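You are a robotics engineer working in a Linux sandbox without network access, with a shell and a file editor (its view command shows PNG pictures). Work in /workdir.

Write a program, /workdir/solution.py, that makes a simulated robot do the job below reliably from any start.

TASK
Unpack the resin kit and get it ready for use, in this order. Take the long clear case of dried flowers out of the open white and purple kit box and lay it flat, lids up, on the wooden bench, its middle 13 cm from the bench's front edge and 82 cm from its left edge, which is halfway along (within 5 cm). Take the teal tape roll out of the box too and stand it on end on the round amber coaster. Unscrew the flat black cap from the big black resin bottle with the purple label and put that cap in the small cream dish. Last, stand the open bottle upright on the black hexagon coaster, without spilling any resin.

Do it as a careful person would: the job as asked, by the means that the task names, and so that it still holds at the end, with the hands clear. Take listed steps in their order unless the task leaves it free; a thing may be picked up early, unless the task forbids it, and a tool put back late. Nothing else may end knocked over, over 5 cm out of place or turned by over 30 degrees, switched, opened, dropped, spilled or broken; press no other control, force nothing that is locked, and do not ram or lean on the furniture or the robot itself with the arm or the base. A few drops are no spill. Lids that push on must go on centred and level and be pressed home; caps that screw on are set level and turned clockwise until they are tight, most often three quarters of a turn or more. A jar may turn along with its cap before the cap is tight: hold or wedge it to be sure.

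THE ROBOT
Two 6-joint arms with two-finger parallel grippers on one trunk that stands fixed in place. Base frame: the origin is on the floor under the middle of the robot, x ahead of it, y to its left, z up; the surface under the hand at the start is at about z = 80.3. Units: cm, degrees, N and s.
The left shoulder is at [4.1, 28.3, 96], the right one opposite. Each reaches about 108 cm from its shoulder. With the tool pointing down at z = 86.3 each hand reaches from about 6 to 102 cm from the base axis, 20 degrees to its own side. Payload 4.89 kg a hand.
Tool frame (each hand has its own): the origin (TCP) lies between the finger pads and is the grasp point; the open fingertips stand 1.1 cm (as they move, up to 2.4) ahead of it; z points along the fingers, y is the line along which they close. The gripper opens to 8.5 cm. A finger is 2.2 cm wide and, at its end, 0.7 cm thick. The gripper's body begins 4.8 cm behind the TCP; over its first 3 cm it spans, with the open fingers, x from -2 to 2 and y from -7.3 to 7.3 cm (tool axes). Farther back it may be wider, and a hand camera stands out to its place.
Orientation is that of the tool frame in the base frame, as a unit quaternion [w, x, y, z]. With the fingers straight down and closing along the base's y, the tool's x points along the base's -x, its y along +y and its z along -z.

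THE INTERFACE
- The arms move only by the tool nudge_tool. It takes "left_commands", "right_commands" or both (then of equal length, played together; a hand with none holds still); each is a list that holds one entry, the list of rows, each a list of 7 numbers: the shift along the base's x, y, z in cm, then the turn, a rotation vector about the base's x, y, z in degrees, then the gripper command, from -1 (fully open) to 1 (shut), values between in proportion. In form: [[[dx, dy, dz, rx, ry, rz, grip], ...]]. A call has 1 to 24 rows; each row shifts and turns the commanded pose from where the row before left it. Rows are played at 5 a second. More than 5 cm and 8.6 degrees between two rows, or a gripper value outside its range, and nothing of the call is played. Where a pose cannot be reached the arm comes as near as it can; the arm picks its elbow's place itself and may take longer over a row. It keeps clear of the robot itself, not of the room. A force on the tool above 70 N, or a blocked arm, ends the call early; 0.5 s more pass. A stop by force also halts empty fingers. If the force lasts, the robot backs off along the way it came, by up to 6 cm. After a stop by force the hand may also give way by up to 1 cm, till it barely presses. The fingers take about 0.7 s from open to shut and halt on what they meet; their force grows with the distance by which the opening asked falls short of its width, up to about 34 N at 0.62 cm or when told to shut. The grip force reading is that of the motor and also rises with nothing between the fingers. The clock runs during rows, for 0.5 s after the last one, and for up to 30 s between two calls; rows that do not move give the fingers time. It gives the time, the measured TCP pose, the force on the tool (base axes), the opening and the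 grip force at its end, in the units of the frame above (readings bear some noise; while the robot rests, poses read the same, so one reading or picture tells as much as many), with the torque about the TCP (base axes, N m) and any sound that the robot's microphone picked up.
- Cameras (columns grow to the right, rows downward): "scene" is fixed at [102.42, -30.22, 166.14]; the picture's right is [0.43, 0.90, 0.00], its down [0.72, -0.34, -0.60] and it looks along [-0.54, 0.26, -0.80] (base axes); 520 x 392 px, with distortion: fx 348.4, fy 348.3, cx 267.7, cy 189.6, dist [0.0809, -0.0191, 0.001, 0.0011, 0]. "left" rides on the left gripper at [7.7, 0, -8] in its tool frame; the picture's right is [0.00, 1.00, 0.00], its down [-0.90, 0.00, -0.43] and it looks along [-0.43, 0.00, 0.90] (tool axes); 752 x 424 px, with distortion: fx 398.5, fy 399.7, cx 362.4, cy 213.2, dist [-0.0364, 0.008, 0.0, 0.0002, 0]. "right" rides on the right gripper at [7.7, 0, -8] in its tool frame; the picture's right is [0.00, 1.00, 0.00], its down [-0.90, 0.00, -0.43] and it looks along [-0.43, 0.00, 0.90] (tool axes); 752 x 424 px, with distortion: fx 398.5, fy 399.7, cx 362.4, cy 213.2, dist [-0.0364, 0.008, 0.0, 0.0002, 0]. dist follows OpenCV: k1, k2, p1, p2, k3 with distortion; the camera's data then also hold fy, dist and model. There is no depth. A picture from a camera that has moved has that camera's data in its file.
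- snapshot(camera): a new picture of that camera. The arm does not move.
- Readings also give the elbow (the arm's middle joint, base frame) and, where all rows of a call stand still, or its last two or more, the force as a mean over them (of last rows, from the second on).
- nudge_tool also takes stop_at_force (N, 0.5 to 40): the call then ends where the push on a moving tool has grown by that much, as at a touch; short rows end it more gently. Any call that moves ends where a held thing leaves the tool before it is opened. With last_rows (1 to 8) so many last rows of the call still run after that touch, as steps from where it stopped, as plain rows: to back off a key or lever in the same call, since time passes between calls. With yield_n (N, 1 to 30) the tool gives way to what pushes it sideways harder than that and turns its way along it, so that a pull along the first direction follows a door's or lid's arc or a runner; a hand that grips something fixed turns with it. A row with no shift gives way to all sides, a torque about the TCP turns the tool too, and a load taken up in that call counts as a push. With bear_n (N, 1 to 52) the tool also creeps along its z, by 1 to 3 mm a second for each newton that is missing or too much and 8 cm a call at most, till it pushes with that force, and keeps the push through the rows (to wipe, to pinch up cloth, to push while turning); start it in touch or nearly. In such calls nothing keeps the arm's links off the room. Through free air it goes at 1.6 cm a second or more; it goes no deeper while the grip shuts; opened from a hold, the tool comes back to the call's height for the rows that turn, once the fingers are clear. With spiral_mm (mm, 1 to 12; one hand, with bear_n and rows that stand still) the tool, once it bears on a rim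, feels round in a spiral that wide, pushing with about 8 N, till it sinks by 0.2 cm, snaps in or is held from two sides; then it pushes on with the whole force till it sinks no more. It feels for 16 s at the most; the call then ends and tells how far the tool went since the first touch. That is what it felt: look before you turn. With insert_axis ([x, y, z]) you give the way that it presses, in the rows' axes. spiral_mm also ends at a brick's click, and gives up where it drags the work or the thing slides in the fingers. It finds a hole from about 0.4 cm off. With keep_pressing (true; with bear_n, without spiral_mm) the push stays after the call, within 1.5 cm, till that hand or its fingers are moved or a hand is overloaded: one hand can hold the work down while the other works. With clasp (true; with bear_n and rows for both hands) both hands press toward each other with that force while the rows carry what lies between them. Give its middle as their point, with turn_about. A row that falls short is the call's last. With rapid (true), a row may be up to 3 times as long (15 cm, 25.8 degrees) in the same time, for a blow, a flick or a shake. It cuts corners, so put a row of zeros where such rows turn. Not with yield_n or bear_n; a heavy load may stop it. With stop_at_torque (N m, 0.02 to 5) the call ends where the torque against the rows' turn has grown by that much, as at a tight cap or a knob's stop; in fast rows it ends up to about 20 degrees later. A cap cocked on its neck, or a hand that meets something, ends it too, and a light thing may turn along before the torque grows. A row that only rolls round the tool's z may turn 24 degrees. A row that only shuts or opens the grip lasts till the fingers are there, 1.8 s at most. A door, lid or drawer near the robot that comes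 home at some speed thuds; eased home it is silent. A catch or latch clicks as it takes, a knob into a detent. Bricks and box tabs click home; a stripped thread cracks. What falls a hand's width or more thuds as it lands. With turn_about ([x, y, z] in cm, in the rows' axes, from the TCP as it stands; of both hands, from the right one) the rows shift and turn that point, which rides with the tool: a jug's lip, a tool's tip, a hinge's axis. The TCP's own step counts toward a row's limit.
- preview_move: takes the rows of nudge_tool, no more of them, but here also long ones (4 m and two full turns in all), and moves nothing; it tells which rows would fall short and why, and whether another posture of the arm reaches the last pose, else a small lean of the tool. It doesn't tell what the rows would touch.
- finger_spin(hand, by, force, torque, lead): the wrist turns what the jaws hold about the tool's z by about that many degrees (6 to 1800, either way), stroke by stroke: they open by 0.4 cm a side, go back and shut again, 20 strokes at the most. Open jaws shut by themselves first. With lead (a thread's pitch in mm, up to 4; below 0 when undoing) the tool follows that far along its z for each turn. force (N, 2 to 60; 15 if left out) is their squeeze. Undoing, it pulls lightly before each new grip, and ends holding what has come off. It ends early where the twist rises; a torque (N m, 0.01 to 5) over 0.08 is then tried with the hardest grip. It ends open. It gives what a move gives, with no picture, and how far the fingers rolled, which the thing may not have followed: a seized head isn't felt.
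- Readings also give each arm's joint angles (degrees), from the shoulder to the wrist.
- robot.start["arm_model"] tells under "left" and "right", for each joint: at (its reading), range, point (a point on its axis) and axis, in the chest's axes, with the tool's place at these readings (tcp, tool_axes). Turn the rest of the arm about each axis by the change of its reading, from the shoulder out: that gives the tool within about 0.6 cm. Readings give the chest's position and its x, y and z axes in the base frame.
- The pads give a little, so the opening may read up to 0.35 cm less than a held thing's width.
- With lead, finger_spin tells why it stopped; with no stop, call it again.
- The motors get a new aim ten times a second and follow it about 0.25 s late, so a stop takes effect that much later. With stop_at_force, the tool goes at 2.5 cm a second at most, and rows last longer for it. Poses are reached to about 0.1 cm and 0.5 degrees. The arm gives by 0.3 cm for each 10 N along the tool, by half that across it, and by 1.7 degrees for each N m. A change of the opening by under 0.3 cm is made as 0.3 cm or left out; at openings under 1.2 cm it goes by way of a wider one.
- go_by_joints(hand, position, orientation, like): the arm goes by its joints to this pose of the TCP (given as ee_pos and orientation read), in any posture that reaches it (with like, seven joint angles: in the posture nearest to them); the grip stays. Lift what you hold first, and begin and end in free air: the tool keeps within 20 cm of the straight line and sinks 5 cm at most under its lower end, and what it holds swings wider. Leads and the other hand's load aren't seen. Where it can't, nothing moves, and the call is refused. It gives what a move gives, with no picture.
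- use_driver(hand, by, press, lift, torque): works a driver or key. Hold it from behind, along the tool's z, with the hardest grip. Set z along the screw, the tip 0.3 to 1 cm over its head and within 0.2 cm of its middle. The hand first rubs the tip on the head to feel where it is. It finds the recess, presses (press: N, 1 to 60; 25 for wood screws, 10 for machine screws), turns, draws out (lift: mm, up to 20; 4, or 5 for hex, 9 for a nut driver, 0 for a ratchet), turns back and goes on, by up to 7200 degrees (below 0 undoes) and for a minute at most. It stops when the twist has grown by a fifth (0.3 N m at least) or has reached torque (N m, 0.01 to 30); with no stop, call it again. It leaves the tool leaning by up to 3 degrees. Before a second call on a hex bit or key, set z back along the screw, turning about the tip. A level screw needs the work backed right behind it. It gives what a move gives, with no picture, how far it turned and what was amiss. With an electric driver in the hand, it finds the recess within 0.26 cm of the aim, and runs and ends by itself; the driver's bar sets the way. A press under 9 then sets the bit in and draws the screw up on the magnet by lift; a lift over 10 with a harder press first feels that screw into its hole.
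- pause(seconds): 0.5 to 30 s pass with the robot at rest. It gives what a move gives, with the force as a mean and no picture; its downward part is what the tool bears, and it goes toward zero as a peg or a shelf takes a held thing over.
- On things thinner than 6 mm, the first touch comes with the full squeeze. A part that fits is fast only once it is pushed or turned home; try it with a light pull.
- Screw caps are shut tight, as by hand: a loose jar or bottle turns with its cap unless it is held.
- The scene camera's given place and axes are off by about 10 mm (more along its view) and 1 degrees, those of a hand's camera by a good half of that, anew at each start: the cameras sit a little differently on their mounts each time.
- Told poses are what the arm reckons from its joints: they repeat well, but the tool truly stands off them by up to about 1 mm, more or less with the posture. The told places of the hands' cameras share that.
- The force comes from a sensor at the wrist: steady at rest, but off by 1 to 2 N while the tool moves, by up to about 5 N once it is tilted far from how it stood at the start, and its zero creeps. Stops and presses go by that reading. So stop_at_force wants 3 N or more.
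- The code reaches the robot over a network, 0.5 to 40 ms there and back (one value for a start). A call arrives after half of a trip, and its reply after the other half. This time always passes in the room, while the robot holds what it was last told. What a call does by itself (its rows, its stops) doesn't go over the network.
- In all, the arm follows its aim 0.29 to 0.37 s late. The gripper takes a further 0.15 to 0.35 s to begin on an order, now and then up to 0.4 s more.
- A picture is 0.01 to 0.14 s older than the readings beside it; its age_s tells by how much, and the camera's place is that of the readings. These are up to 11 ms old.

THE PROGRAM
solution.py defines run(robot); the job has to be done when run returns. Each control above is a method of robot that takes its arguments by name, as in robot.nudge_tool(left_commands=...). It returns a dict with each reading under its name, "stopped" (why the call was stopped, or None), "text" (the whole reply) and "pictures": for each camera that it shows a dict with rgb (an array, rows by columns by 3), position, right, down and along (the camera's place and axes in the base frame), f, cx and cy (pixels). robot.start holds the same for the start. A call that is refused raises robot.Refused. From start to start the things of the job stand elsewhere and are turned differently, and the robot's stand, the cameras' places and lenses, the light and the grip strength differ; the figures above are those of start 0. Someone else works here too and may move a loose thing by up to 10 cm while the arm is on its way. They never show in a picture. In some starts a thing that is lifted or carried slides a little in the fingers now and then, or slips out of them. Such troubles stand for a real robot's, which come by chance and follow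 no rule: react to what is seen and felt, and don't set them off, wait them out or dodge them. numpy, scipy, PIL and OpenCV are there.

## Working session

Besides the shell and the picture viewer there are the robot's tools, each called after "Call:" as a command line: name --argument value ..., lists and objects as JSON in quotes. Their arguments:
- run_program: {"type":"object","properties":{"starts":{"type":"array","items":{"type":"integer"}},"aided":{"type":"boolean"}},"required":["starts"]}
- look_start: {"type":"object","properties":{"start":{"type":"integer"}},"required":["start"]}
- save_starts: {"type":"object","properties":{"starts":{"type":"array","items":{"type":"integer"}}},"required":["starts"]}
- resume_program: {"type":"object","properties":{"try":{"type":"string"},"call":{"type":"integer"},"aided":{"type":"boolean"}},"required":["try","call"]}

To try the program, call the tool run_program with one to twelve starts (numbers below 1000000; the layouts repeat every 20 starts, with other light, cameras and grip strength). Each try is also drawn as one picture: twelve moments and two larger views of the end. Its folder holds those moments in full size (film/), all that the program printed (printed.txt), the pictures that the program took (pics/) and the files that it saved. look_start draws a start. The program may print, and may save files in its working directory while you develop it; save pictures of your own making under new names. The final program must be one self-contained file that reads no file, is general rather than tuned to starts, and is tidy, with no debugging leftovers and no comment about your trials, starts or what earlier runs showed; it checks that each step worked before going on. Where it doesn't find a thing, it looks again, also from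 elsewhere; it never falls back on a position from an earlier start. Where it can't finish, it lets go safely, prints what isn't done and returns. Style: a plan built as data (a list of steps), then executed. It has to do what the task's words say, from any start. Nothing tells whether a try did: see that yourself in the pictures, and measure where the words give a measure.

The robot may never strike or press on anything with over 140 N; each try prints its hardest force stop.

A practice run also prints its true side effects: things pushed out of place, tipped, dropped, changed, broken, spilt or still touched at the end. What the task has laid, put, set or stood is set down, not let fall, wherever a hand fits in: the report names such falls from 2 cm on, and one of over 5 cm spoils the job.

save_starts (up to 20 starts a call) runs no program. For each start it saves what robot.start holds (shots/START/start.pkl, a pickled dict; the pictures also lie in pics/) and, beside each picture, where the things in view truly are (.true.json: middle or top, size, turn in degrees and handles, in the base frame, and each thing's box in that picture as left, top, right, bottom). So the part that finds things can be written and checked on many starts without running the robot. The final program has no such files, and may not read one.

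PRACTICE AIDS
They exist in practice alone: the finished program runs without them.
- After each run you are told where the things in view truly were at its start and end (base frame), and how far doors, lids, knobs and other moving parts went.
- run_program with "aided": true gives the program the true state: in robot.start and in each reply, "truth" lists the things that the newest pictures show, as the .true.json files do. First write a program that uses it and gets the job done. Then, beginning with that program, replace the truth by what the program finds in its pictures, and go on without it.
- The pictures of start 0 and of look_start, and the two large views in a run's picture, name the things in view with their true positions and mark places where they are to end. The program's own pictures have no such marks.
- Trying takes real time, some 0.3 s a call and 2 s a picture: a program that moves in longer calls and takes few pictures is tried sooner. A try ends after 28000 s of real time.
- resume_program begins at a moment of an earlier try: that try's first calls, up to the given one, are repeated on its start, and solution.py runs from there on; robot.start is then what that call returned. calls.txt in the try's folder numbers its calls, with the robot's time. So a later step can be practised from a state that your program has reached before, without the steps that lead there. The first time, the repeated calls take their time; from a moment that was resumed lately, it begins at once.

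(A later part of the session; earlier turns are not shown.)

Call:
run_program --starts '[23,24,25,26,28,30,33,34,35,36,37,38]' --aided true

```text
start 23: the program ran to its end; ended at 416 s after 221 calls; force stops 0; side effects: none; picture: runs/011_start23/film.png
truly, at the start (base frame, cm): dried flower case middle [74.6, 0.3, 85.9], turned -90.0 degrees; craft bench top [43.5, -15.0, 80.0], turned -90.0 degrees; teal tape roll middle [77.0, 10.0, 85.2], turned -90.0 degrees; amber resin coaster middle [48.7, 46.6, 80.3], turned -43.0 degrees; black resin bottle middle [78.2, -27.0, 86.0], turned -105.0 degrees; cream trinket dish middle [52.2, -42.8, 81.0], turned -44.0 degrees; black hexagon coaster middle [44.3, 3.8, 80.3], turned -128.0 degrees; small powder brush middle [63.8, 33.5, 80.4], turned -85.0 degrees; pink blossom lid middle [73.1, 5.6, 86.5], turned to -0.0 degrees (shut 0.0, open 100.0); dried pink blossom middle [73.3, 5.5, 85.7], turned 132.0 degrees; purple sprig lid middle [76.1, 5.6, 86.5], turned to -0.0 degrees (shut 0.0, open 100.0); blue blossom lid middle [73.1, 3.5, 86.5], turned to -0.0 degrees (shut 0.0, open 100.0); flat black cap middle [78.2, -27.0, 91.4], turned -105.0 degrees; dried purple sprig middle [75.9, 5.5, 85.7], turned 6.0 degrees; dried leaf middle [75.9, 5.5, 85.5], turned -21.0 degrees; dried leaf middle [73.4, 3.7, 85.5], turned -65.0 degrees
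truly, at the end (base frame, cm): dried flower case middle [44.2, -15.4, 80.5], turned -90.0 degrees; craft bench top [43.5, -15.0, 80.0], turned -90.0 degrees; teal tape roll middle [48.7, 46.7, 83.1], turned -90.0 degrees; amber resin coaster middle [48.7, 46.6, 80.3], turned -43.0 degrees; black resin bottle middle [44.3, 3.7, 86.3], turned -96.0 degrees; cream trinket dish middle [51.9, -42.7, 81.0], turned -43.0 degrees; black hexagon coaster middle [44.3, 3.8, 80.3], turned -128.0 degrees; flat black cap middle [51.8, -42.8, 81.5], turned -67.0 degrees; deep paperweight mould middle [61.0, -50.5, 81.0], turned -90.0 degrees; bookmark mould middle [60.5, -61.0, 80.3], turned -86.0 degrees; square tile mould middle [67.5, -51.0, 80.4], turned -96.0 degrees; blue wiping cloth middle [69.3, 54.8, 80.3], its own corners [[60.1, 62.7, 80.3], [61.3, 46.1, 80.4], [78.0, 47.1, 80.3], [76.8, 63.7, 80.3]], 100% lying open; round coaster mould middle [69.5, -62.0, 80.5], turned -90.0 degrees; tweezers leaf middle [58.7, -79.8, 80.3], turned to -0.0 degrees (shut 0.0, open 5.0); steel tweezers middle [59.3, -81.0, 80.3], turned -90.0 degrees
truly, parts that move: pink blossom lid turns from 0 (shut) to 100 (open) degrees: -0 at the start, -0 to -0 on the way, -0 at the end; purple sprig lid turns from 0 (shut) to 100 (open) degrees: -0 at the start, -0 to -0 on the way, -0 at the end; blue blossom lid turns from 0 (shut) to 100 (open) degrees: -0 at the start, -0 to -0 on the way, -0 at the end; lamp box lid turns from 0 (shut) to 165 (open) degrees: -0 at the start, -0 to -0 on the way, -0 at the end; yellow sprig lid turns from 0 (shut) to 100 (open) degrees: -0 at the start, -0 to -0 on the way, -0 at the end; white blossom lid turns from 0 (shut) to 100 (open) degrees: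 -0 at the start, -0 to -0 on the way, -0 at the end; yellow blossom lid turns from 0 (shut) to 100 (open) degrees: -0 at the start, -0 to -0 on the way, 0 at the end; red blossom lid turns from 0 (shut) to 100 (open) degrees: -0 at the start, -0 to -0 on the way, -0 at the end
[416] All done.

start 24: the program ran to its end; ended at 422 s after 232 calls; force stops 0; side effects: none; picture: runs/011_start24/film.png
truly, at the start (base frame, cm): dried flower case middle [79.6, -4.7, 85.9], turned -90.0 degrees; craft bench top [48.5, -20.0, 80.0], turned -90.0 degrees; teal tape roll middle [82.0, 5.0, 85.2], turned -90.0 degrees; amber resin coaster middle [57.2, 38.3, 80.3], turned 53.0 degrees; black resin bottle middle [83.2, -32.0, 86.0], turned -105.0 degrees; cream trinket dish middle [41.9, -33.2, 81.0], turned -69.0 degrees; black hexagon coaster middle [49.4, 20.0, 80.3], turned 126.0 degrees; flat black cap middle [83.2, -32.0, 91.4], turned -105.0 degrees; large zip bag middle [73.5, -37.7, 80.5]; deep paperweight mould middle [66.0, -55.5, 81.0], turned -90.0 degrees; key ring middle [72.1, -33.0, 81.0], turned 50.0 degrees; key ring middle [71.8, -32.6, 80.8], turned -20.0 degrees; key ring middle [71.4, -32.3, 80.5], turned -90.0 degrees; oblong bezel frame middle [74.5, -32.0, 81.3], turned 150.0 degrees; square tile mould middle [72.5, -56.0, 80.4], turned -96.0 degrees; black necklace cord middle [79.8, -43.5, 80.4]
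truly, at the end (base frame, cm): dried flower case middle [49.0, -20.3, 80.5], turned -90.0 degrees; craft bench top [48.5, -20.0, 80.0], turned -90.0 degrees; teal tape roll middle [57.3, 38.3, 83.1], turned -90.0 degrees; amber resin coaster middle [57.2, 38.3, 80.3], turned 53.0 degrees; black resin bottle middle [49.4, 20.0, 86.3], turned -94.0 degrees; cream trinket dish middle [42.2, -33.3, 81.0], turned -68.0 degrees; black hexagon coaster middle [49.4, 20.0, 80.3], turned 126.0 degrees; flat black cap middle [42.4, -33.4, 81.5], turned -69.0 degrees; deep paperweight mould middle [66.0, -55.5, 81.0], turned -90.0 degrees; bookmark mould middle [65.5, -66.0, 80.3], turned -86.0 degrees; red blossom lid middle [47.5, -25.6, 81.1], turned to -0.0 degrees (shut 0.0, open 100.0); pink sprig lid middle [50.5, -25.6, 81.1], turned to -0.0 degrees (shut 0.0, open 100.0); dried red blossom middle [47.7, -25.6, 80.3], turned 34.0 degrees
truly, parts that move: pink blossom lid turns from 0 (shut) to 100 (open) degrees: -0 at the start, -0 to -0 on the way, -0 at the end; blue blossom lid turns from 0 (shut) to 100 (open) degrees: -0 at the start, -0 to -0 on the way, -0 at the end; white blossom lid turns from 0 (shut) to 100 (open) degrees: -0 at the start, -0 to 0.1 on the way, 0 at the end; cream sprig lid turns from 0 (shut) to 100 (open) degrees: -0 at the start, -0 to -0 on the way, 0 at the end; yellow blossom lid turns from 0 (shut) to 100 (open) degrees: -0 at the start, -0 to -0 on the way, 0 at the end; purple sprig lid turns from 0 (shut) to 100 (open) degrees: -0 at the start, -0 to -0 on the way, -0 at the end; yellow sprig lid turns from 0 (shut) to 100 (open) degrees: -0 at the start, -0 to -0 on the way, -0 at the end; red blossom lid turns from 0 (shut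) to 100 (open) degrees: -0 at the start, -0 to -0 on the way, -0 at the end
[422] All done.

start 25: the program ran to its end; ended at 421 s after 223 calls; force stops 0; side effects: none; picture: runs/011_start25/film.png
truly, at the start (base frame, cm): dried flower case middle [79.6, 5.3, 85.9], turned -90.0 degrees; craft bench top [48.5, -10.0, 80.0], turned -90.0 degrees; teal tape roll middle [82.0, 15.0, 85.2], turned -90.0 degrees; amber resin coaster middle [43.0, 39.6, 80.3], turned -176.0 degrees; black resin bottle middle [83.2, -22.0, 86.0], turned -105.0 degrees; cream trinket dish middle [52.0, -54.0, 81.0], turned 161.0 degrees; black hexagon coaster middle [46.0, 10.9, 80.3], turned -131.0 degrees; small powder brush middle [71.8, 38.5, 80.4], turned -85.0 degrees; pink blossom lid middle [78.1, 10.6, 86.5], turned to -0.0 degrees (shut 0.0, open 100.0); dried pink blossom middle [78.3, 10.5, 85.7], turned 132.0 degrees; purple sprig lid middle [81.1, 10.6, 86.5], turned to -0.0 degrees (shut 0.0, open 100.0); blue blossom lid middle [78.1, 8.5, 86.5], turned to -0.0 degrees (shut 0.0, open 100.0); dried purple sprig middle [80.9, 10.5, 85.7], turned 6.0 degrees; dried leaf middle [80.9, 10.5, 85.5], turned -21.0 degrees; dried leaf middle [78.4, 8.7, 85.5], turned -65.0 degrees; dried blue blossom middle [78.1, 8.3, 85.7], turned -95.0 degrees
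truly, at the end (base frame, cm): dried flower case middle [49.0, -10.0, 80.5], turned -90.0 degrees; craft bench top [48.5, -10.0, 80.0], turned -90.0 degrees; teal tape roll middle [43.0, 39.6, 83.1], turned -90.0 degrees; amber resin coaster middle [43.0, 39.6, 80.3], turned -176.0 degrees; black resin bottle middle [46.2, 10.9, 86.3], turned -95.0 degrees; cream trinket dish middle [51.9, -54.1, 81.0], turned 161.0 degrees; black hexagon coaster middle [46.0, 10.9, 80.3], turned -131.0 degrees; flat black cap middle [51.9, -54.2, 81.5], turned -70.0 degrees; bookmark mould middle [65.5, -56.0, 80.3], turned -86.0 degrees; deep paperweight mould middle [66.0, -45.5, 81.0], turned -90.0 degrees; tweezers leaf middle [63.7, -74.8, 80.3], turned to -0.0 degrees (shut 0.0, open 5.0); steel tweezers middle [64.3, -76.0, 80.3], turned -90.0 degrees
truly, parts that move: pink blossom lid turns from 0 (shut) to 100 (open) degrees: -0 at the start, -0 to -0 on the way, -0 at the end; purple sprig lid turns from 0 (shut) to 100 (open) degrees: -0 at the start, -0 to -0 on the way, -0 at the end; blue blossom lid turns from 0 (shut) to 100 (open) degrees: -0 at the start, -0 to -0 on the way, -0 at the end; tweezers leaf turns from 0 (shut) to 5 (open) degrees: -0 at the start, -0 to -0 on the way, -0 at the end; lamp box lid turns from 0 (shut) to 165 (open) degrees: -0 at the start, -0 to -0 on the way, -0 at the end; warm mica box lid turns from 0 (shut) to 165 (open) degrees: -0 at the start, -0 to -0 on the way, -0 at the end; white blossom lid turns from 0 (shut) to 100 (open) degrees: -0 at the start, -0 to -0 on the way, -0 at the end; yellow sprig lid turns from 0 (shut) to 100 (open) degrees: -0 at the start, -0 to -0 on the way, -0 at the end
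[422] All done.

start 26: the program ran to its end; ended at 423 s after 226 calls; force stops 0; side effects: none; picture: runs/011_start26/film.png
truly, at the start (base frame, cm): dried flower case middle [79.6, 0.3, 85.9], turned -90.0 degrees; craft bench top [48.5, -15.0, 80.0], turned -90.0 degrees; teal tape roll middle [82.0, 10.0, 85.2], turned -90.0 degrees; amber resin coaster middle [53.9, 36.0, 80.3], turned 77.0 degrees; black resin bottle middle [83.2, -27.0, 86.0], turned -105.0 degrees; cream trinket dish middle [48.8, -41.5, 81.0], turned 179.0 degrees; black hexagon coaster middle [55.5, 0.4, 80.3], turned 2.0 degrees; small powder brush middle [77.5, 29.8, 80.4], turned -85.0 degrees; key ring middle [72.1, -28.0, 81.0], turned 50.0 degrees; key ring middle [71.8, -27.6, 80.8], turned -20.0 degrees; key ring middle [71.4, -27.3, 80.5], turned -90.0 degrees; pink blossom lid middle [78.1, 5.6, 86.5], turned to -0.0 degrees (shut 0.0, open 100.0); large zip bag middle [73.5, -32.7, 80.5]; dried pink blossom middle [78.3, 5.5, 85.7], turned 132.0 degrees; oblong bezel frame middle [74.5, -27.0, 81.3], turned 150.0 degrees; purple sprig lid middle [81.1, 5.6, 86.5], turned to -0.0 degrees (shut 0.0, open 100.0)
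truly, at the end (base frame, cm): dried flower case middle [49.2, -15.2, 80.5], turned -90.0 degrees; craft bench top [48.5, -15.0, 80.0], turned -90.0 degrees; teal tape roll middle [54.0, 36.0, 83.1], turned -83.0 degrees; amber resin coaster middle [53.9, 36.0, 80.3], turned 77.0 degrees; black resin bottle middle [55.6, 0.2, 86.3], turned -95.0 degrees; cream trinket dish middle [49.0, -41.6, 81.0], turned 179.0 degrees; black hexagon coaster middle [55.5, 0.4, 80.3], turned 2.0 degrees; flat black cap middle [49.0, -41.7, 81.5], turned -58.0 degrees; deep paperweight mould middle [66.0, -50.5, 81.0], turned -90.0 degrees; bookmark mould middle [65.5, -61.0, 80.3], turned -86.0 degrees
truly, parts that move: pink blossom lid turns from 0 (shut) to 100 (open) degrees: -0 at the start, -0 to -0 on the way, -0 at the end; purple sprig lid turns from 0 (shut) to 100 (open) degrees: -0 at the start, -0 to -0 on the way, -0 at the end; blue blossom lid turns from 0 (shut) to 100 (open) degrees: -0 at the start, -0 to -0 on the way, -0 at the end; white blossom lid turns from 0 (shut) to 100 (open) degrees: -0 at the start, -0 to 0.1 on the way, -0 at the end; yellow sprig lid turns from 0 (shut) to 100 (open) degrees: -0 at the start, -0 to -0 on the way, -0 at the end; yellow blossom lid turns from 0 (shut) to 100 (open) degrees: -0 at the start, -0 to -0 on the way, 0 at the end; purple blossom lid turns from 0 (shut) to 100 (open) degrees: -0 at the start, -0 to -0 on the way, -0 at the end; red blossom lid turns from 0 (shut) to 100 (open) degrees: -0 at the start, -0 to -0 on the way, -0 at the end
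[423] All done.

start 28: the program ran to its end; ended at 416 s after 225 calls; force stops 0; side effects: none; picture: runs/011_start28/film.png
truly, at the start (base frame, cm): dried flower case middle [79.6, -4.7, 85.9], turned -90.0 degrees; craft bench top [48.5, -20.0, 80.0], turned -90.0 degrees; teal tape roll middle [82.0, 5.0, 85.2], turned -90.0 degrees; amber resin coaster middle [45.3, 14.6, 80.3], turned -66.0 degrees; black resin bottle middle [83.2, -32.0, 86.0], turned -105.0 degrees; cream trinket dish middle [43.9, -61.4, 81.0], turned 115.0 degrees; black hexagon coaster middle [41.7, -2.4, 80.3], turned -99.0 degrees; flat black cap middle [83.2, -32.0, 91.4], turned -105.0 degrees; gold jump ring middle [70.8, -36.4, 80.4], turned 60.0 degrees; gold jump ring middle [71.2, -37.2, 80.4], turned -90.0 degrees; key ring middle [72.1, -33.0, 81.0], turned 50.0 degrees; key ring middle [71.8, -32.6, 80.8], turned -20.0 degrees; large zip bag middle [73.5, -37.7, 80.5]; key ring middle [71.4, -32.3, 80.5], turned -90.0 degrees; oblong bezel frame middle [74.5, -32.0, 81.3], turned 150.0 degrees; zip bag middle [75.7, -32.3, 80.9]
truly, at the end (base frame, cm): dried flower case middle [48.9, -19.8, 80.5], turned -90.0 degrees; craft bench top [48.5, -20.0, 80.0], turned -90.0 degrees; teal tape roll middle [45.4, 14.8, 83.1], turned -90.0 degrees; amber resin coaster middle [45.3, 14.6, 80.3], turned -66.0 degrees; black resin bottle middle [41.9, -2.3, 86.3], turned -96.0 degrees; cream trinket dish middle [44.0, -61.5, 81.0], turned 115.0 degrees; black hexagon coaster middle [41.7, -2.4, 80.3], turned -99.0 degrees; flat black cap middle [44.0, -61.6, 81.5], turned -70.0 degrees; deep paperweight mould middle [66.0, -55.5, 81.0], turned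 -90.0 degrees; bookmark mould middle [65.5, -66.0, 80.3], turned -86.0 degrees; red blossom lid middle [47.5, -25.1, 81.1], turned to -0.0 degrees (shut 0.0, open 100.0); pink sprig lid middle [50.4, -25.1, 81.1], turned to -0.0 degrees (shut 0.0, open 100.0); dried red blossom middle [47.6, -25.1, 80.3], turned 34.0 degrees
truly, parts that move: pink blossom lid turns from 0 (shut) to 100 (open) degrees: -0 at the start, -0 to -0 on the way, -0 at the end; blue blossom lid turns from 0 (shut) to 100 (open) degrees: -0 at the start, -0 to -0 on the way, -0 at the end; white blossom lid turns from 0 (shut) to 100 (open) degrees: -0 at the start, -0 to -0 on the way, 0 at the end; purple sprig lid turns from 0 (shut) to 100 (open) degrees: -0 at the start, -0 to -0 on the way, -0 at the end; yellow sprig lid turns from 0 (shut) to 100 (open) degrees: -0 at the start, -0 to -0 on the way, -0 at the end; yellow blossom lid turns from 0 (shut) to 100 (open) degrees: -0 at the start, -0 to -0 on the way, 0 at the end; red blossom lid turns from 0 (shut) to 100 (open) degrees: -0 at the start, -0 to -0 on the way, -0 at the end; purple blossom lid turns from 0 (shut) to 100 (open) degrees: -0 at the start, -0 to -0 on the way, -0 at the end
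[416] All done.

start 30: the program ran to its end; ended at 265 s after 245 calls; force stops 0; side effects: none; picture: runs/011_start30/film.png
truly, at the start (base frame, cm): dried flower case middle [74.6, -4.7, 85.9], turned -90.0 degrees; craft bench top [43.5, -20.0, 80.0], turned -90.0 degrees; teal tape roll middle [77.0, 5.0, 85.2], turned -90.0 degrees; amber resin coaster middle [38.2, 25.2, 80.3], turned 107.0 degrees; black resin bottle middle [78.2, -32.0, 86.0], turned -105.0 degrees; cream trinket dish middle [35.4, -51.3, 81.0], turned -102.0 degrees; black hexagon coaster middle [36.3, 6.0, 80.3], turned 157.0 degrees; flat black cap middle [78.2, -32.0, 91.4], turned -105.0 degrees; pink blossom lid middle [73.1, 0.6, 86.5], turned to -0.0 degrees (shut 0.0, open 100.0); dried pink blossom middle [73.3, 0.5, 85.7], turned 132.0 degrees; blue blossom lid middle [73.1, -1.5, 86.5], turned to -0.0 degrees (shut 0.0, open 100.0); small powder brush middle [68.8, 28.5, 80.4], turned -85.0 degrees; purple sprig lid middle [76.1, 0.6, 86.5], turned to -0.0 degrees (shut 0.0, open 100.0); dried blue blossom middle [73.1, -1.7, 85.7], turned -95.0 degrees; dried leaf middle [73.4, -1.3, 85.5], turned -65.0 degrees; dried purple sprig middle [75.9, 0.5, 85.7], turned 6.0 degrees
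truly, at the end (base frame, cm): dried flower case middle [44.1, -20.3, 80.5], turned -90.0 degrees; craft bench top [43.5, -20.0, 80.0], turned -90.0 degrees; teal tape roll middle [38.4, 25.3, 83.1], turned -81.0 degrees; amber resin coaster middle [38.2, 25.2, 80.3], turned 107.0 degrees; black resin bottle middle [78.2, -32.0, 86.0], turned -105.0 degrees; cream trinket dish middle [35.4, -51.3, 81.0], turned -102.0 degrees; black hexagon coaster middle [36.3, 6.0, 80.3], turned 157.0 degrees; pink sprig lid middle [45.6, -25.6, 81.1], turned to -0.0 degrees (shut 0.0, open 100.0); dried pink sprig middle [45.4, -25.5, 80.3], turned 107.0 degrees; deep paperweight mould middle [61.0, -55.5, 81.0], turned -90.0 degrees; dried leaf middle [42.8, -16.9, 80.2], turned -65.0 degrees; dried yellow sprig middle [45.4, -17.2, 80.3], turned 131.0 degrees; bookmark mould middle [60.5, -66.0, 80.3], turned -86.0 degrees; dried leaf middle [45.7, -16.8, 80.2], turned -44.0 degrees; dried pink blossom middle [42.7, -15.0, 80.3], turned 132.0 degrees; purple sprig lid middle [45.5, -15.0, 81.1], turned to -0.0 degrees (shut 0.0, open 100.0)
truly, parts that move: pink blossom lid turns from 0 (shut) to 100 (open) degrees: -0 at the start, -0 to -0 on the way, -0 at the end; blue blossom lid turns from 0 (shut) to 100 (open) degrees: -0 at the start, -0 to -0 on the way, -0 at the end; purple sprig lid turns from 0 (shut) to 100 (open) degrees: -0 at the start, -0 to -0 on the way, -0 at the end; white blossom lid turns from 0 (shut) to 100 (open) degrees: -0 at the start, -0 to -0 on the way, 0 at the end; yellow sprig lid turns from 0 (shut) to 100 (open) degrees: -0 at the start, -0 to -0 on the way, -0 at the end; red blossom lid turns from 0 (shut) to 100 (open) degrees: -0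 at the start, -0 to -0 on the way, -0 at the end; pink sprig lid turns from 0 (shut) to 100 (open) degrees: -0 at the start, -0 to -0 on the way, -0 at the end; purple blossom lid turns from 0 (shut) to 100 (open) degrees: -0 at the start, -0 to -0 on the way, -0 at the end
[164] bring the bottle to where both hands can work on it: the hexagon coaster is nowhere to be seen
[180] bring the bottle to where both hands can work on it: the hexagon coaster is nowhere to be seen
[197] bring the bottle to where both hands can work on it: the hexagon coaster is nowhere to be seen
[214] bring the bottle to where both hands can work on it: the hexagon coaster is nowhere to be seen
[230] bring the bottle to where both hands can work on it: the hexagon coaster is nowhere to be seen
[247] bring the bottle to where both hands can work on it: the hexagon coaster is nowhere to be seen
[264] bring the bottle to where both hands can work on it: the hexagon coaster is nowhere to be seen
[265] Not done: bring the bottle to where both hands can work on it
[265] Not done: unscrew the cap
[265] Not done: put the cap in the cream dish
[265] Not done: stand the open bottle on the hexagon coaster

start 33: the program ran to its end; ended at 413 s after 224 calls; force stops 0; side effects: none; picture: runs/011_start33/film.png
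truly, at the start (base frame, cm): dried flower case middle [84.6, -4.7, 85.9], turned -90.0 degrees; craft bench top [53.5, -20.0, 80.0], turned -90.0 degrees; teal tape roll middle [87.0, 5.0, 85.2], turned -90.0 degrees; amber resin coaster middle [47.2, 26.6, 80.3], turned 1.0 degrees; black resin bottle middle [88.2, -32.0, 86.0], turned -105.0 degrees; cream trinket dish middle [58.4, -44.6, 81.0], turned 149.0 degrees; black hexagon coaster middle [59.0, 3.5, 80.3], turned 80.0 degrees; small powder brush middle [77.3, 28.5, 80.4], turned -85.0 degrees; key ring middle [76.8, -32.6, 80.8], turned -20.0 degrees; key ring middle [77.1, -33.0, 81.0], turned 50.0 degrees; key ring middle [76.4, -32.3, 80.5], turned -90.0 degrees; flat black cap middle [88.2, -32.0, 91.4], turned -105.0 degrees; oblong bezel frame middle [79.5, -32.0, 81.3], turned 150.0 degrees; large zip bag middle [78.5, -37.7, 80.5]; teardrop bezel frame middle [80.0, -28.8, 80.8], turned -11.0 degrees; dried pink blossom middle [83.3, 0.5, 85.7], turned 132.0 degrees
truly, at the end (base frame, cm): dried flower case middle [53.9, -20.3, 80.5], turned -90.0 degrees; craft bench top [53.5, -20.0, 80.0], turned -90.0 degrees; teal tape roll middle [47.3, 26.8, 83.1], turned -90.0 degrees; amber resin coaster middle [47.2, 26.6, 80.3], turned 1.0 degrees; black resin bottle middle [58.9, 3.5, 86.3], turned -97.0 degrees; cream trinket dish middle [58.5, -44.7, 81.0], turned 150.0 degrees; black hexagon coaster middle [59.0, 3.5, 80.3], turned 80.0 degrees; flat black cap middle [58.6, -44.9, 81.5], turned -72.0 degrees; deep paperweight mould middle [71.0, -55.5, 81.0], turned -90.0 degrees
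truly, parts that move: lamp box lid turns from 0 (shut) to 165 (open) degrees: -0 at the start, -0 to -0 on the way, -0 at the end; warm mica box lid turns from 0 (shut) to 165 (open) degrees: -0 at the start, -0 to -0 on the way, -0 at the end; pink blossom lid turns from 0 (shut) to 100 (open) degrees: -0 at the start, -0 to -0 on the way, -0 at the end; purple sprig lid turns from 0 (shut) to 100 (open) degrees: -0 at the start, -0 to -0 on the way, -0 at the end; white blossom lid turns from 0 (shut) to 100 (open) degrees: -0 at the start, -0 to -0 on the way, 0 at the end; yellow blossom lid turns from 0 (shut) to 100 (open) degrees: -0 at the start, -0 to -0 on the way, 0 at the end; blue blossom lid turns from 0 (shut) to 100 (open) degrees: -0 at the start, -0 to -0 on the way, -0 at the end; red blossom lid turns from 0 (shut) to 100 (open) degrees: -0 at the start, -0 to -0 on the way, -0 at the end
[413] All done.

start 34: the program ran to its end; ended at 427 s after 227 calls; force stops 0; side effects: none; picture: runs/011_start34/film.png
truly, at the start (base frame, cm): dried flower case middle [79.6, 0.3, 85.9], turned -90.0 degrees; craft bench top [48.5, -15.0, 80.0], turned -90.0 degrees; teal tape roll middle [82.0, 10.0, 85.2], turned -90.0 degrees; amber resin coaster middle [63.3, 31.3, 80.3], turned -171.0 degrees; black resin bottle middle [83.2, -27.0, 86.0], turned -105.0 degrees; cream trinket dish middle [56.2, -40.9, 81.0], turned -174.0 degrees; black hexagon coaster middle [45.3, 14.8, 80.3], turned 174.0 degrees; flat black cap middle [83.2, -27.0, 91.4], turned -105.0 degrees; key ring middle [72.1, -28.0, 81.0], turned 50.0 degrees; key ring middle [71.8, -27.6, 80.8], turned -20.0 degrees; key ring middle [71.4, -27.3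, 80.5], turned -90.0 degrees; oblong bezel frame middle [74.5, -27.0, 81.3], turned 150.0 degrees; large zip bag middle [73.5, -32.7, 80.5]; zip bag middle [75.8, -27.3, 80.9]; teardrop bezel frame middle [75.0, -23.8, 80.8], turned -11.0 degrees; hexagon bezel frame middle [76.9, -27.8, 80.8], turned 170.0 degrees
truly, at the end (base frame, cm): dried flower case middle [49.1, -15.0, 80.5], turned -90.0 degrees; craft bench top [48.5, -15.0, 80.0], turned -90.0 degrees; teal tape roll middle [63.3, 31.5, 83.1], turned -90.0 degrees; amber resin coaster middle [63.3, 31.3, 80.3], turned -171.0 degrees; black resin bottle middle [45.4, 14.8, 86.3], turned -95.0 degrees; cream trinket dish middle [55.9, -41.0, 81.0], turned -175.0 degrees; black hexagon coaster middle [45.3, 14.8, 80.3], turned 174.0 degrees; flat black cap middle [55.8, -41.0, 81.5], turned -70.0 degrees; deep paperweight mould middle [66.0, -50.5, 81.0], turned -90.0 degrees; bookmark mould middle [65.5, -61.0, 80.3], turned -86.0 degrees
truly, parts that move: pink blossom lid turns from 0 (shut) to 100 (open) degrees: -0 at the start, -0 to -0 on the way, -0 at the end; blue blossom lid turns from 0 (shut) to 100 (open) degrees: -0 at the start, -0 to -0 on the way, -0 at the end; white blossom lid turns from 0 (shut) to 100 (open) degrees: -0 at the start, -0 to -0 on the way, 0 at the end; purple sprig lid turns from 0 (shut) to 100 (open) degrees: -0 at the start, -0 to -0 on the way, -0 at the end; yellow blossom lid turns from 0 (shut) to 100 (open) degrees: -0 at the start, -0 to -0 on the way, 0 at the end; yellow sprig lid turns from 0 (shut) to 100 (open) degrees: -0 at the start, -0 to -0 on the way, -0 at the end; purple blossom lid turns from 0 (shut) to 100 (open) degrees: -0 at the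 start, -0 to -0 on the way, -0 at the end; red blossom lid turns from 0 (shut) to 100 (open) degrees: -0 at the start, -0 to -0 on the way, -0 at the end
[427] All done.

start 35: the program ran to its end; ended at 488 s after 258 calls; force stops 0; side effects: none; picture: runs/011_start35/film.png
truly, at the start (base frame, cm): dried flower case middle [79.6, 5.3, 85.9], turned -90.0 degrees; craft bench top [48.5, -10.0, 80.0], turned -90.0 degrees; teal tape roll middle [82.0, 15.0, 85.2], turned -90.0 degrees; amber resin coaster middle [54.9, 28.4, 80.3], turned -105.0 degrees; black resin bottle middle [83.2, -22.0, 86.0], turned -105.0 degrees; cream trinket dish middle [48.5, -55.3, 81.0], turned -38.0 degrees; black hexagon coaster middle [40.6, 17.2, 80.3], turned 99.0 degrees; key ring middle [71.4, -22.3, 80.5], turned -90.0 degrees; key ring middle [71.8, -22.6, 80.8], turned -20.0 degrees; key ring middle [72.1, -23.0, 81.0], turned 50.0 degrees; oblong bezel frame middle [74.5, -22.0, 81.3], turned 150.0 degrees; large zip bag middle [73.5, -27.7, 80.5]; flat black cap middle [83.2, -22.0, 91.4], turned -105.0 degrees; teardrop bezel frame middle [75.0, -18.8, 80.8], turned -11.0 degrees; oval bezel tray middle [74.9, -19.1, 80.5], turned -8.0 degrees; zip bag middle [75.8, -22.3, 80.9]
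truly, at the end (base frame, cm): dried flower case middle [49.0, -9.9, 80.5], turned -90.0 degrees; teal tape roll middle [55.0, 28.4, 83.1], turned -79.0 degrees; amber resin coaster middle [54.9, 28.4, 80.3], turned -105.0 degrees; black resin bottle middle [40.8, 17.2, 86.3], turned -96.0 degrees; cream trinket dish middle [48.5, -55.3, 81.0], turned -38.0 degrees; black hexagon coaster middle [40.6, 17.2, 80.3], turned 99.0 degrees; flat black cap middle [48.6, -55.1, 81.5], turned -87.0 degrees; bookmark mould middle [65.5, -56.0, 80.3], turned -86.0 degrees; deep paperweight mould middle [66.0, -45.5, 81.0], turned -90.0 degrees; tweezers leaf middle [63.7, -74.8, 80.3], turned to -0.0 degrees (shut 0.0, open 5.0); steel tweezers middle [64.3, -76.0, 80.3], turned -90.0 degrees
truly, parts that move: blue blossom lid turns from 0 (shut) to 100 (open) degrees: -0 at the start, -0 to -0 on the way, -0 at the end; white blossom lid turns from 0 (shut) to 100 (open) degrees: -0 at the start, -0 to -0 on the way, 0 at the end; yellow blossom lid turns from 0 (shut) to 100 (open) degrees: -0 at the start, -0 to -0 on the way, 0 at the end; purple sprig lid turns from 0 (shut) to 100 (open) degrees: -0 at the start, -0 to -0 on the way, -0 at the end; lamp box lid turns from 0 (shut) to 165 (open) degrees: -0 at the start, -0 to -0 on the way, -0 at the end; warm mica box lid turns from 0 (shut) to 165 (open) degrees: -0 at the start, -0 to -0 on the way, -0 at the end; pink blossom lid turns from 0 (shut) to 100 (open) degrees: -0 at the start, -0 to -0 on the way, -0 at the end; yellow sprig lid turns from 0 (shut) to 100 (open) degrees: -0 at the start, -0 to -0 on the way, -0 at the end
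[130] stand the tape roll on the amber coaster: the tape roll is not between the fingers
[350] put the cap in the cream dish: the cap is not between the fingers
[488] All done.

start 36: the program ran to its end; ended at 410 s after 221 calls; force stops 0; side effects: none; picture: runs/011_start36/film.png
truly, at the start (base frame, cm): dried flower case middle [84.6, -4.7, 85.9], turned -90.0 degrees; craft bench top [53.5, -20.0, 80.0], turned -90.0 degrees; teal tape roll middle [87.0, 5.0, 85.2], turned -90.0 degrees; amber resin coaster middle [62.8, 15.8, 80.3], turned -137.0 degrees; black resin bottle middle [88.2, -32.0, 86.0], turned -105.0 degrees; cream trinket dish middle [48.9, -67.4, 81.0], turned 15.0 degrees; black hexagon coaster middle [46.7, -0.1, 80.3], turned -58.0 degrees; key ring middle [77.1, -33.0, 81.0], turned 50.0 degrees; deep paperweight mould middle [71.0, -55.5, 81.0], turned -90.0 degrees; key ring middle [76.8, -32.6, 80.8], turned -20.0 degrees; key ring middle [76.4, -32.3, 80.5], turned -90.0 degrees; large zip bag middle [78.5, -37.7, 80.5]; flat black cap middle [88.2, -32.0, 91.4], turned -105.0 degrees; oblong bezel frame middle [79.5, -32.0, 81.3], turned 150.0 degrees; zip bag middle [80.8, -32.2, 80.9]; teardrop bezel frame middle [80.0, -28.8, 80.8], turned -11.0 degrees
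truly, at the end (base frame, cm): dried flower case middle [54.2, -20.2, 80.5], turned -89.0 degrees; craft bench top [53.5, -20.0, 80.0], turned -90.0 degrees; teal tape roll middle [63.1, 16.1, 83.1], turned -90.0 degrees; amber resin coaster middle [62.8, 15.8, 80.3], turned -137.0 degrees; black resin bottle middle [46.9, 0.0, 86.3], turned -95.0 degrees; cream trinket dish middle [49.0, -67.4, 81.0], turned 16.0 degrees; black hexagon coaster middle [46.7, -0.1, 80.3], turned -58.0 degrees; flat black cap middle [49.0, -67.5, 81.5], turned -68.0 degrees; deep paperweight mould middle [71.0, -55.5, 81.0], turned -90.0 degrees
truly, parts that move: pink blossom lid turns from 0 (shut) to 100 (open) degrees: -0 at the start, -0 to -0 on the way, -0 at the end; blue blossom lid turns from 0 (shut) to 100 (open) degrees: -0 at the start, -0 to -0 on the way, -0 at the end; white blossom lid turns from 0 (shut) to 100 (open) degrees: -0 at the start, -0 to -0 on the way, -0 at the end; yellow blossom lid turns from 0 (shut) to 100 (open) degrees: -0 at the start, -0 to -0 on the way, 0 at the end; yellow sprig lid turns from 0 (shut) to 100 (open) degrees: -0 at the start, -0 to -0 on the way, -0 at the end; purple sprig lid turns from 0 (shut) to 100 (open) degrees: -0 at the start, -0 to -0 on the way, -0 at the end; red blossom lid turns from 0 (shut) to 100 (open) degrees: -0 at the start, -0 to -0 on the way, -0 at the end; purple blossom lid turns from 0 (shut) to 100 (open) degrees: -0 at the start, -0 to -0 on the way, -0 at the end
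[410] All done.

start 37: the program ran to its end; ended at 447 s after 236 calls; force stops 0; side effects: none; picture: runs/011_start37/film.png
truly, at the start (base frame, cm): dried flower case middle [84.6, 0.3, 85.9], turned -90.0 degrees; craft bench top [53.5, -15.0, 80.0], turned -90.0 degrees; teal tape roll middle [87.0, 10.0, 85.2], turned -90.0 degrees; amber resin coaster middle [65.4, 20.5, 80.3], turned 15.0 degrees; black resin bottle middle [88.2, -27.0, 86.0], turned -105.0 degrees; cream trinket dish middle [60.9, -64.3, 81.0], turned -23.0 degrees; black hexagon coaster middle [49.4, -0.5, 80.3], turned -138.0 degrees; flat black cap middle [88.2, -27.0, 91.4], turned -105.0 degrees; gold jump ring middle [75.8, -31.4, 80.4], turned 60.0 degrees; key ring middle [77.1, -28.0, 81.0], turned 50.0 degrees; key ring middle [76.8, -27.6, 80.8], turned -20.0 degrees; key ring middle [76.4, -27.3, 80.5], turned -90.0 degrees; gold jump ring middle [77.1, -32.6, 80.4], turned -40.0 degrees; large zip bag middle [78.5, -32.7, 80.5]; oblong bezel frame middle [79.5, -27.0, 81.3], turned 150.0 degrees; zip bag middle [80.8, -27.3, 80.9]
truly, at the end (base frame, cm): dried flower case middle [54.3, -15.3, 80.5], turned -89.0 degrees; craft bench top [53.5, -15.0, 80.0], turned -90.0 degrees; teal tape roll middle [65.6, 20.5, 83.1], turned -84.0 degrees; amber resin coaster middle [65.4, 20.5, 80.3], turned 15.0 degrees; black resin bottle middle [49.5, -0.6, 86.3], turned -95.0 degrees; cream trinket dish middle [60.6, -64.2, 81.0], turned -22.0 degrees; black hexagon coaster middle [49.4, -0.5, 80.3], turned -138.0 degrees; flat black cap middle [60.3, -63.8, 81.5], turned -55.0 degrees; deep paperweight mould middle [71.0, -50.5, 81.0], turned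 -90.0 degrees; bookmark mould middle [70.5, -61.0, 80.3], turned -86.0 degrees
truly, parts that move: pink blossom lid turns from 0 (shut) to 100 (open) degrees: -0 at the start, -0 to -0 on the way, -0 at the end; blue blossom lid turns from 0 (shut) to 100 (open) degrees: -0 at the start, -0 to -0 on the way, -0 at the end; white blossom lid turns from 0 (shut) to 100 (open) degrees: -0 at the start, -0 to -0 on the way, -0 at the end; purple sprig lid turns from 0 (shut) to 100 (open) degrees: -0 at the start, -0 to -0 on the way, -0 at the end; yellow sprig lid turns from 0 (shut) to 100 (open) degrees: -0 at the start, -0 to -0 on the way, -0 at the end; yellow blossom lid turns from 0 (shut) to 100 (open) degrees: -0 at the start, -0 to -0 on the way, 0 at the end; lamp box lid turns from 0 (shut) to 165 (open) degrees: -0 at the start, -0 to -0 on the way, -0 at the end; purple blossom lid turns from 0 (shut) to 100 (open) degrees: -0 at the start, -0 to -0 on the way, -0 at the end
[318] put the cap in the cream dish: the cap is not between the fingers
[447] All done.

start 38: the program ran to its end; ended at 410 s after 226 calls; force stops 0; side effects: none; picture: runs/011_start38/film.png
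truly, at the start (base frame, cm): dried flower case middle [74.6, 0.3, 85.9], turned -90.0 degrees; craft bench top [43.5, -15.0, 80.0], turned -90.0 degrees; teal tape roll middle [77.0, 10.0, 85.2], turned -90.0 degrees; amber resin coaster middle [49.5, 43.1, 80.3], turned -20.0 degrees; black resin bottle middle [78.2, -27.0, 86.0], turned -105.0 degrees; cream trinket dish middle [40.3, -61.2, 81.0], turned 132.0 degrees; black hexagon coaster middle [49.7, 2.7, 80.3], turned -115.0 degrees; flat black cap middle [78.2, -27.0, 91.4], turned -105.0 degrees; small powder brush middle [65.4, 33.5, 80.4], turned -85.0 degrees; dried pink blossom middle [73.3, 5.5, 85.7], turned 132.0 degrees; blue blossom lid middle [73.1, 3.5, 86.5], turned to -0.0 degrees (shut 0.0, open 100.0); dried blue blossom middle [73.1, 3.3, 85.7], turned -95.0 degrees; white blossom lid middle [73.1, 1.3, 86.5], turned to -0.0 degrees (shut 0.0, open 100.0); purple sprig lid middle [76.1, 5.6, 86.5], turned to -0.0 degrees (shut 0.0, open 100.0); dried purple sprig middle [75.9, 5.5, 85.7], turned 6.0 degrees; dried leaf middle [75.9, 5.5, 85.5], turned -21.0 degrees
truly, at the end (base frame, cm): dried flower case middle [44.1, -15.1, 80.5], turned -89.0 degrees; craft bench top [43.5, -15.0, 80.0], turned -90.0 degrees; teal tape roll middle [49.5, 43.1, 83.1], turned -90.0 degrees; amber resin coaster middle [49.5, 43.1, 80.3], turned -20.0 degrees; black resin bottle middle [49.8, 2.6, 86.3], turned -95.0 degrees; cream trinket dish middle [40.4, -61.1, 81.0], turned 132.0 degrees; black hexagon coaster middle [49.7, 2.7, 80.3], turned -115.0 degrees; flat black cap middle [40.5, -61.0, 81.5], turned -69.0 degrees; deep paperweight mould middle [61.0, -50.5, 81.0], turned -90.0 degrees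; bookmark mould middle [60.5, -61.0, 80.3], turned -86.0 degrees; square tile mould middle [67.5, -51.0, 80.4], turned -96.0 degrees; blue wiping cloth middle [69.3, 54.8, 80.3], its own corners [[60.1, 62.7, 80.3], [61.3, 46.1, 80.4], [78.0, 47.1, 80.3], [76.8, 63.7, 80.3]], 100% lying open; round coaster mould middle [69.5, -62.0, 80.5], turned -90.0 degrees; tweezers leaf middle [58.7, -79.8, 80.3], turned to -0.0 degrees (shut 0.0, open 5.0); steel tweezers middle [59.3, -81.0, 80.3], turned -90.0 degrees
truly, parts that move: blue blossom lid turns from 0 (shut) to 100 (open) degrees: -0 at the start, -0 to -0 on the way, -0 at the end; white blossom lid turns from 0 (shut) to 100 (open) degrees: -0 at the start, -0 to -0 on the way, 0 at the end; purple sprig lid turns from 0 (shut) to 100 (open) degrees: -0 at the start, -0 to -0 on the way, -0 at the end; yellow sprig lid turns from 0 (shut) to 100 (open) degrees: -0 at the start, -0 to -0 on the way, -0 at the end; cream sprig lid turns from 0 (shut) to 100 (open) degrees: -0 at the start, -0 to -0 on the way, -0 at the end; pink blossom lid turns from 0 (shut) to 100 (open) degrees: -0 at the start, -0 to -0 on the way, -0 at the end; yellow blossom lid turns from 0 (shut) to 100 (open) degrees: -0 at the start, -0 to -0 on the way, -0 at the end; purple blossom lid turns from 0 (shut) to 100 (open) degrees: -0 at the start, -0 to -0 on the way, -0 at the end
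[410] All done.
```

```bash
cd /workdir; ls; wc -l p*.py; ls runs | tail -30
```

```text
aided1.py
aided2_body.py
base.py
build.sh
dev.py
devhook.py
head1.py
kin.py
lg.sh
logfix.py
m.py
mont.py
mounts.pkl
p1_geom.py
p2_find.py
p3_map.py
p4_hand.py
p5_job.py
pics
runs
shots
sn.py
solution.py
st.py
start0
sv.py
t_b2.py
t_bench.py
t_c.py
t_cal.py
t_col.py
t_d.py
t_exp.py
t_find.py
t_map.py
t_occ.py
t_over.py
t_prof.py
t_route.py
t_route2.py
t_share.py
tab.py
tri.py
view
  266 p1_geom.py
  253 p2_find.py
   78 p3_map.py
  179 p4_hand.py
  348 p5_job.py
 1124 total
005_start7
006_start10
006_start2
006_start3
006_start4
006_start5
006_start6
006_start8
006_start9
007_start0
008_start0
009_start0
010_start1
010_start11
010_start12
010_start2
010_start7
010_start9
011_start23
011_start24
011_start25
011_start26
011_start28
011_start30
011_start33
011_start34
011_start35
011_start36
011_start37
011_start38
```

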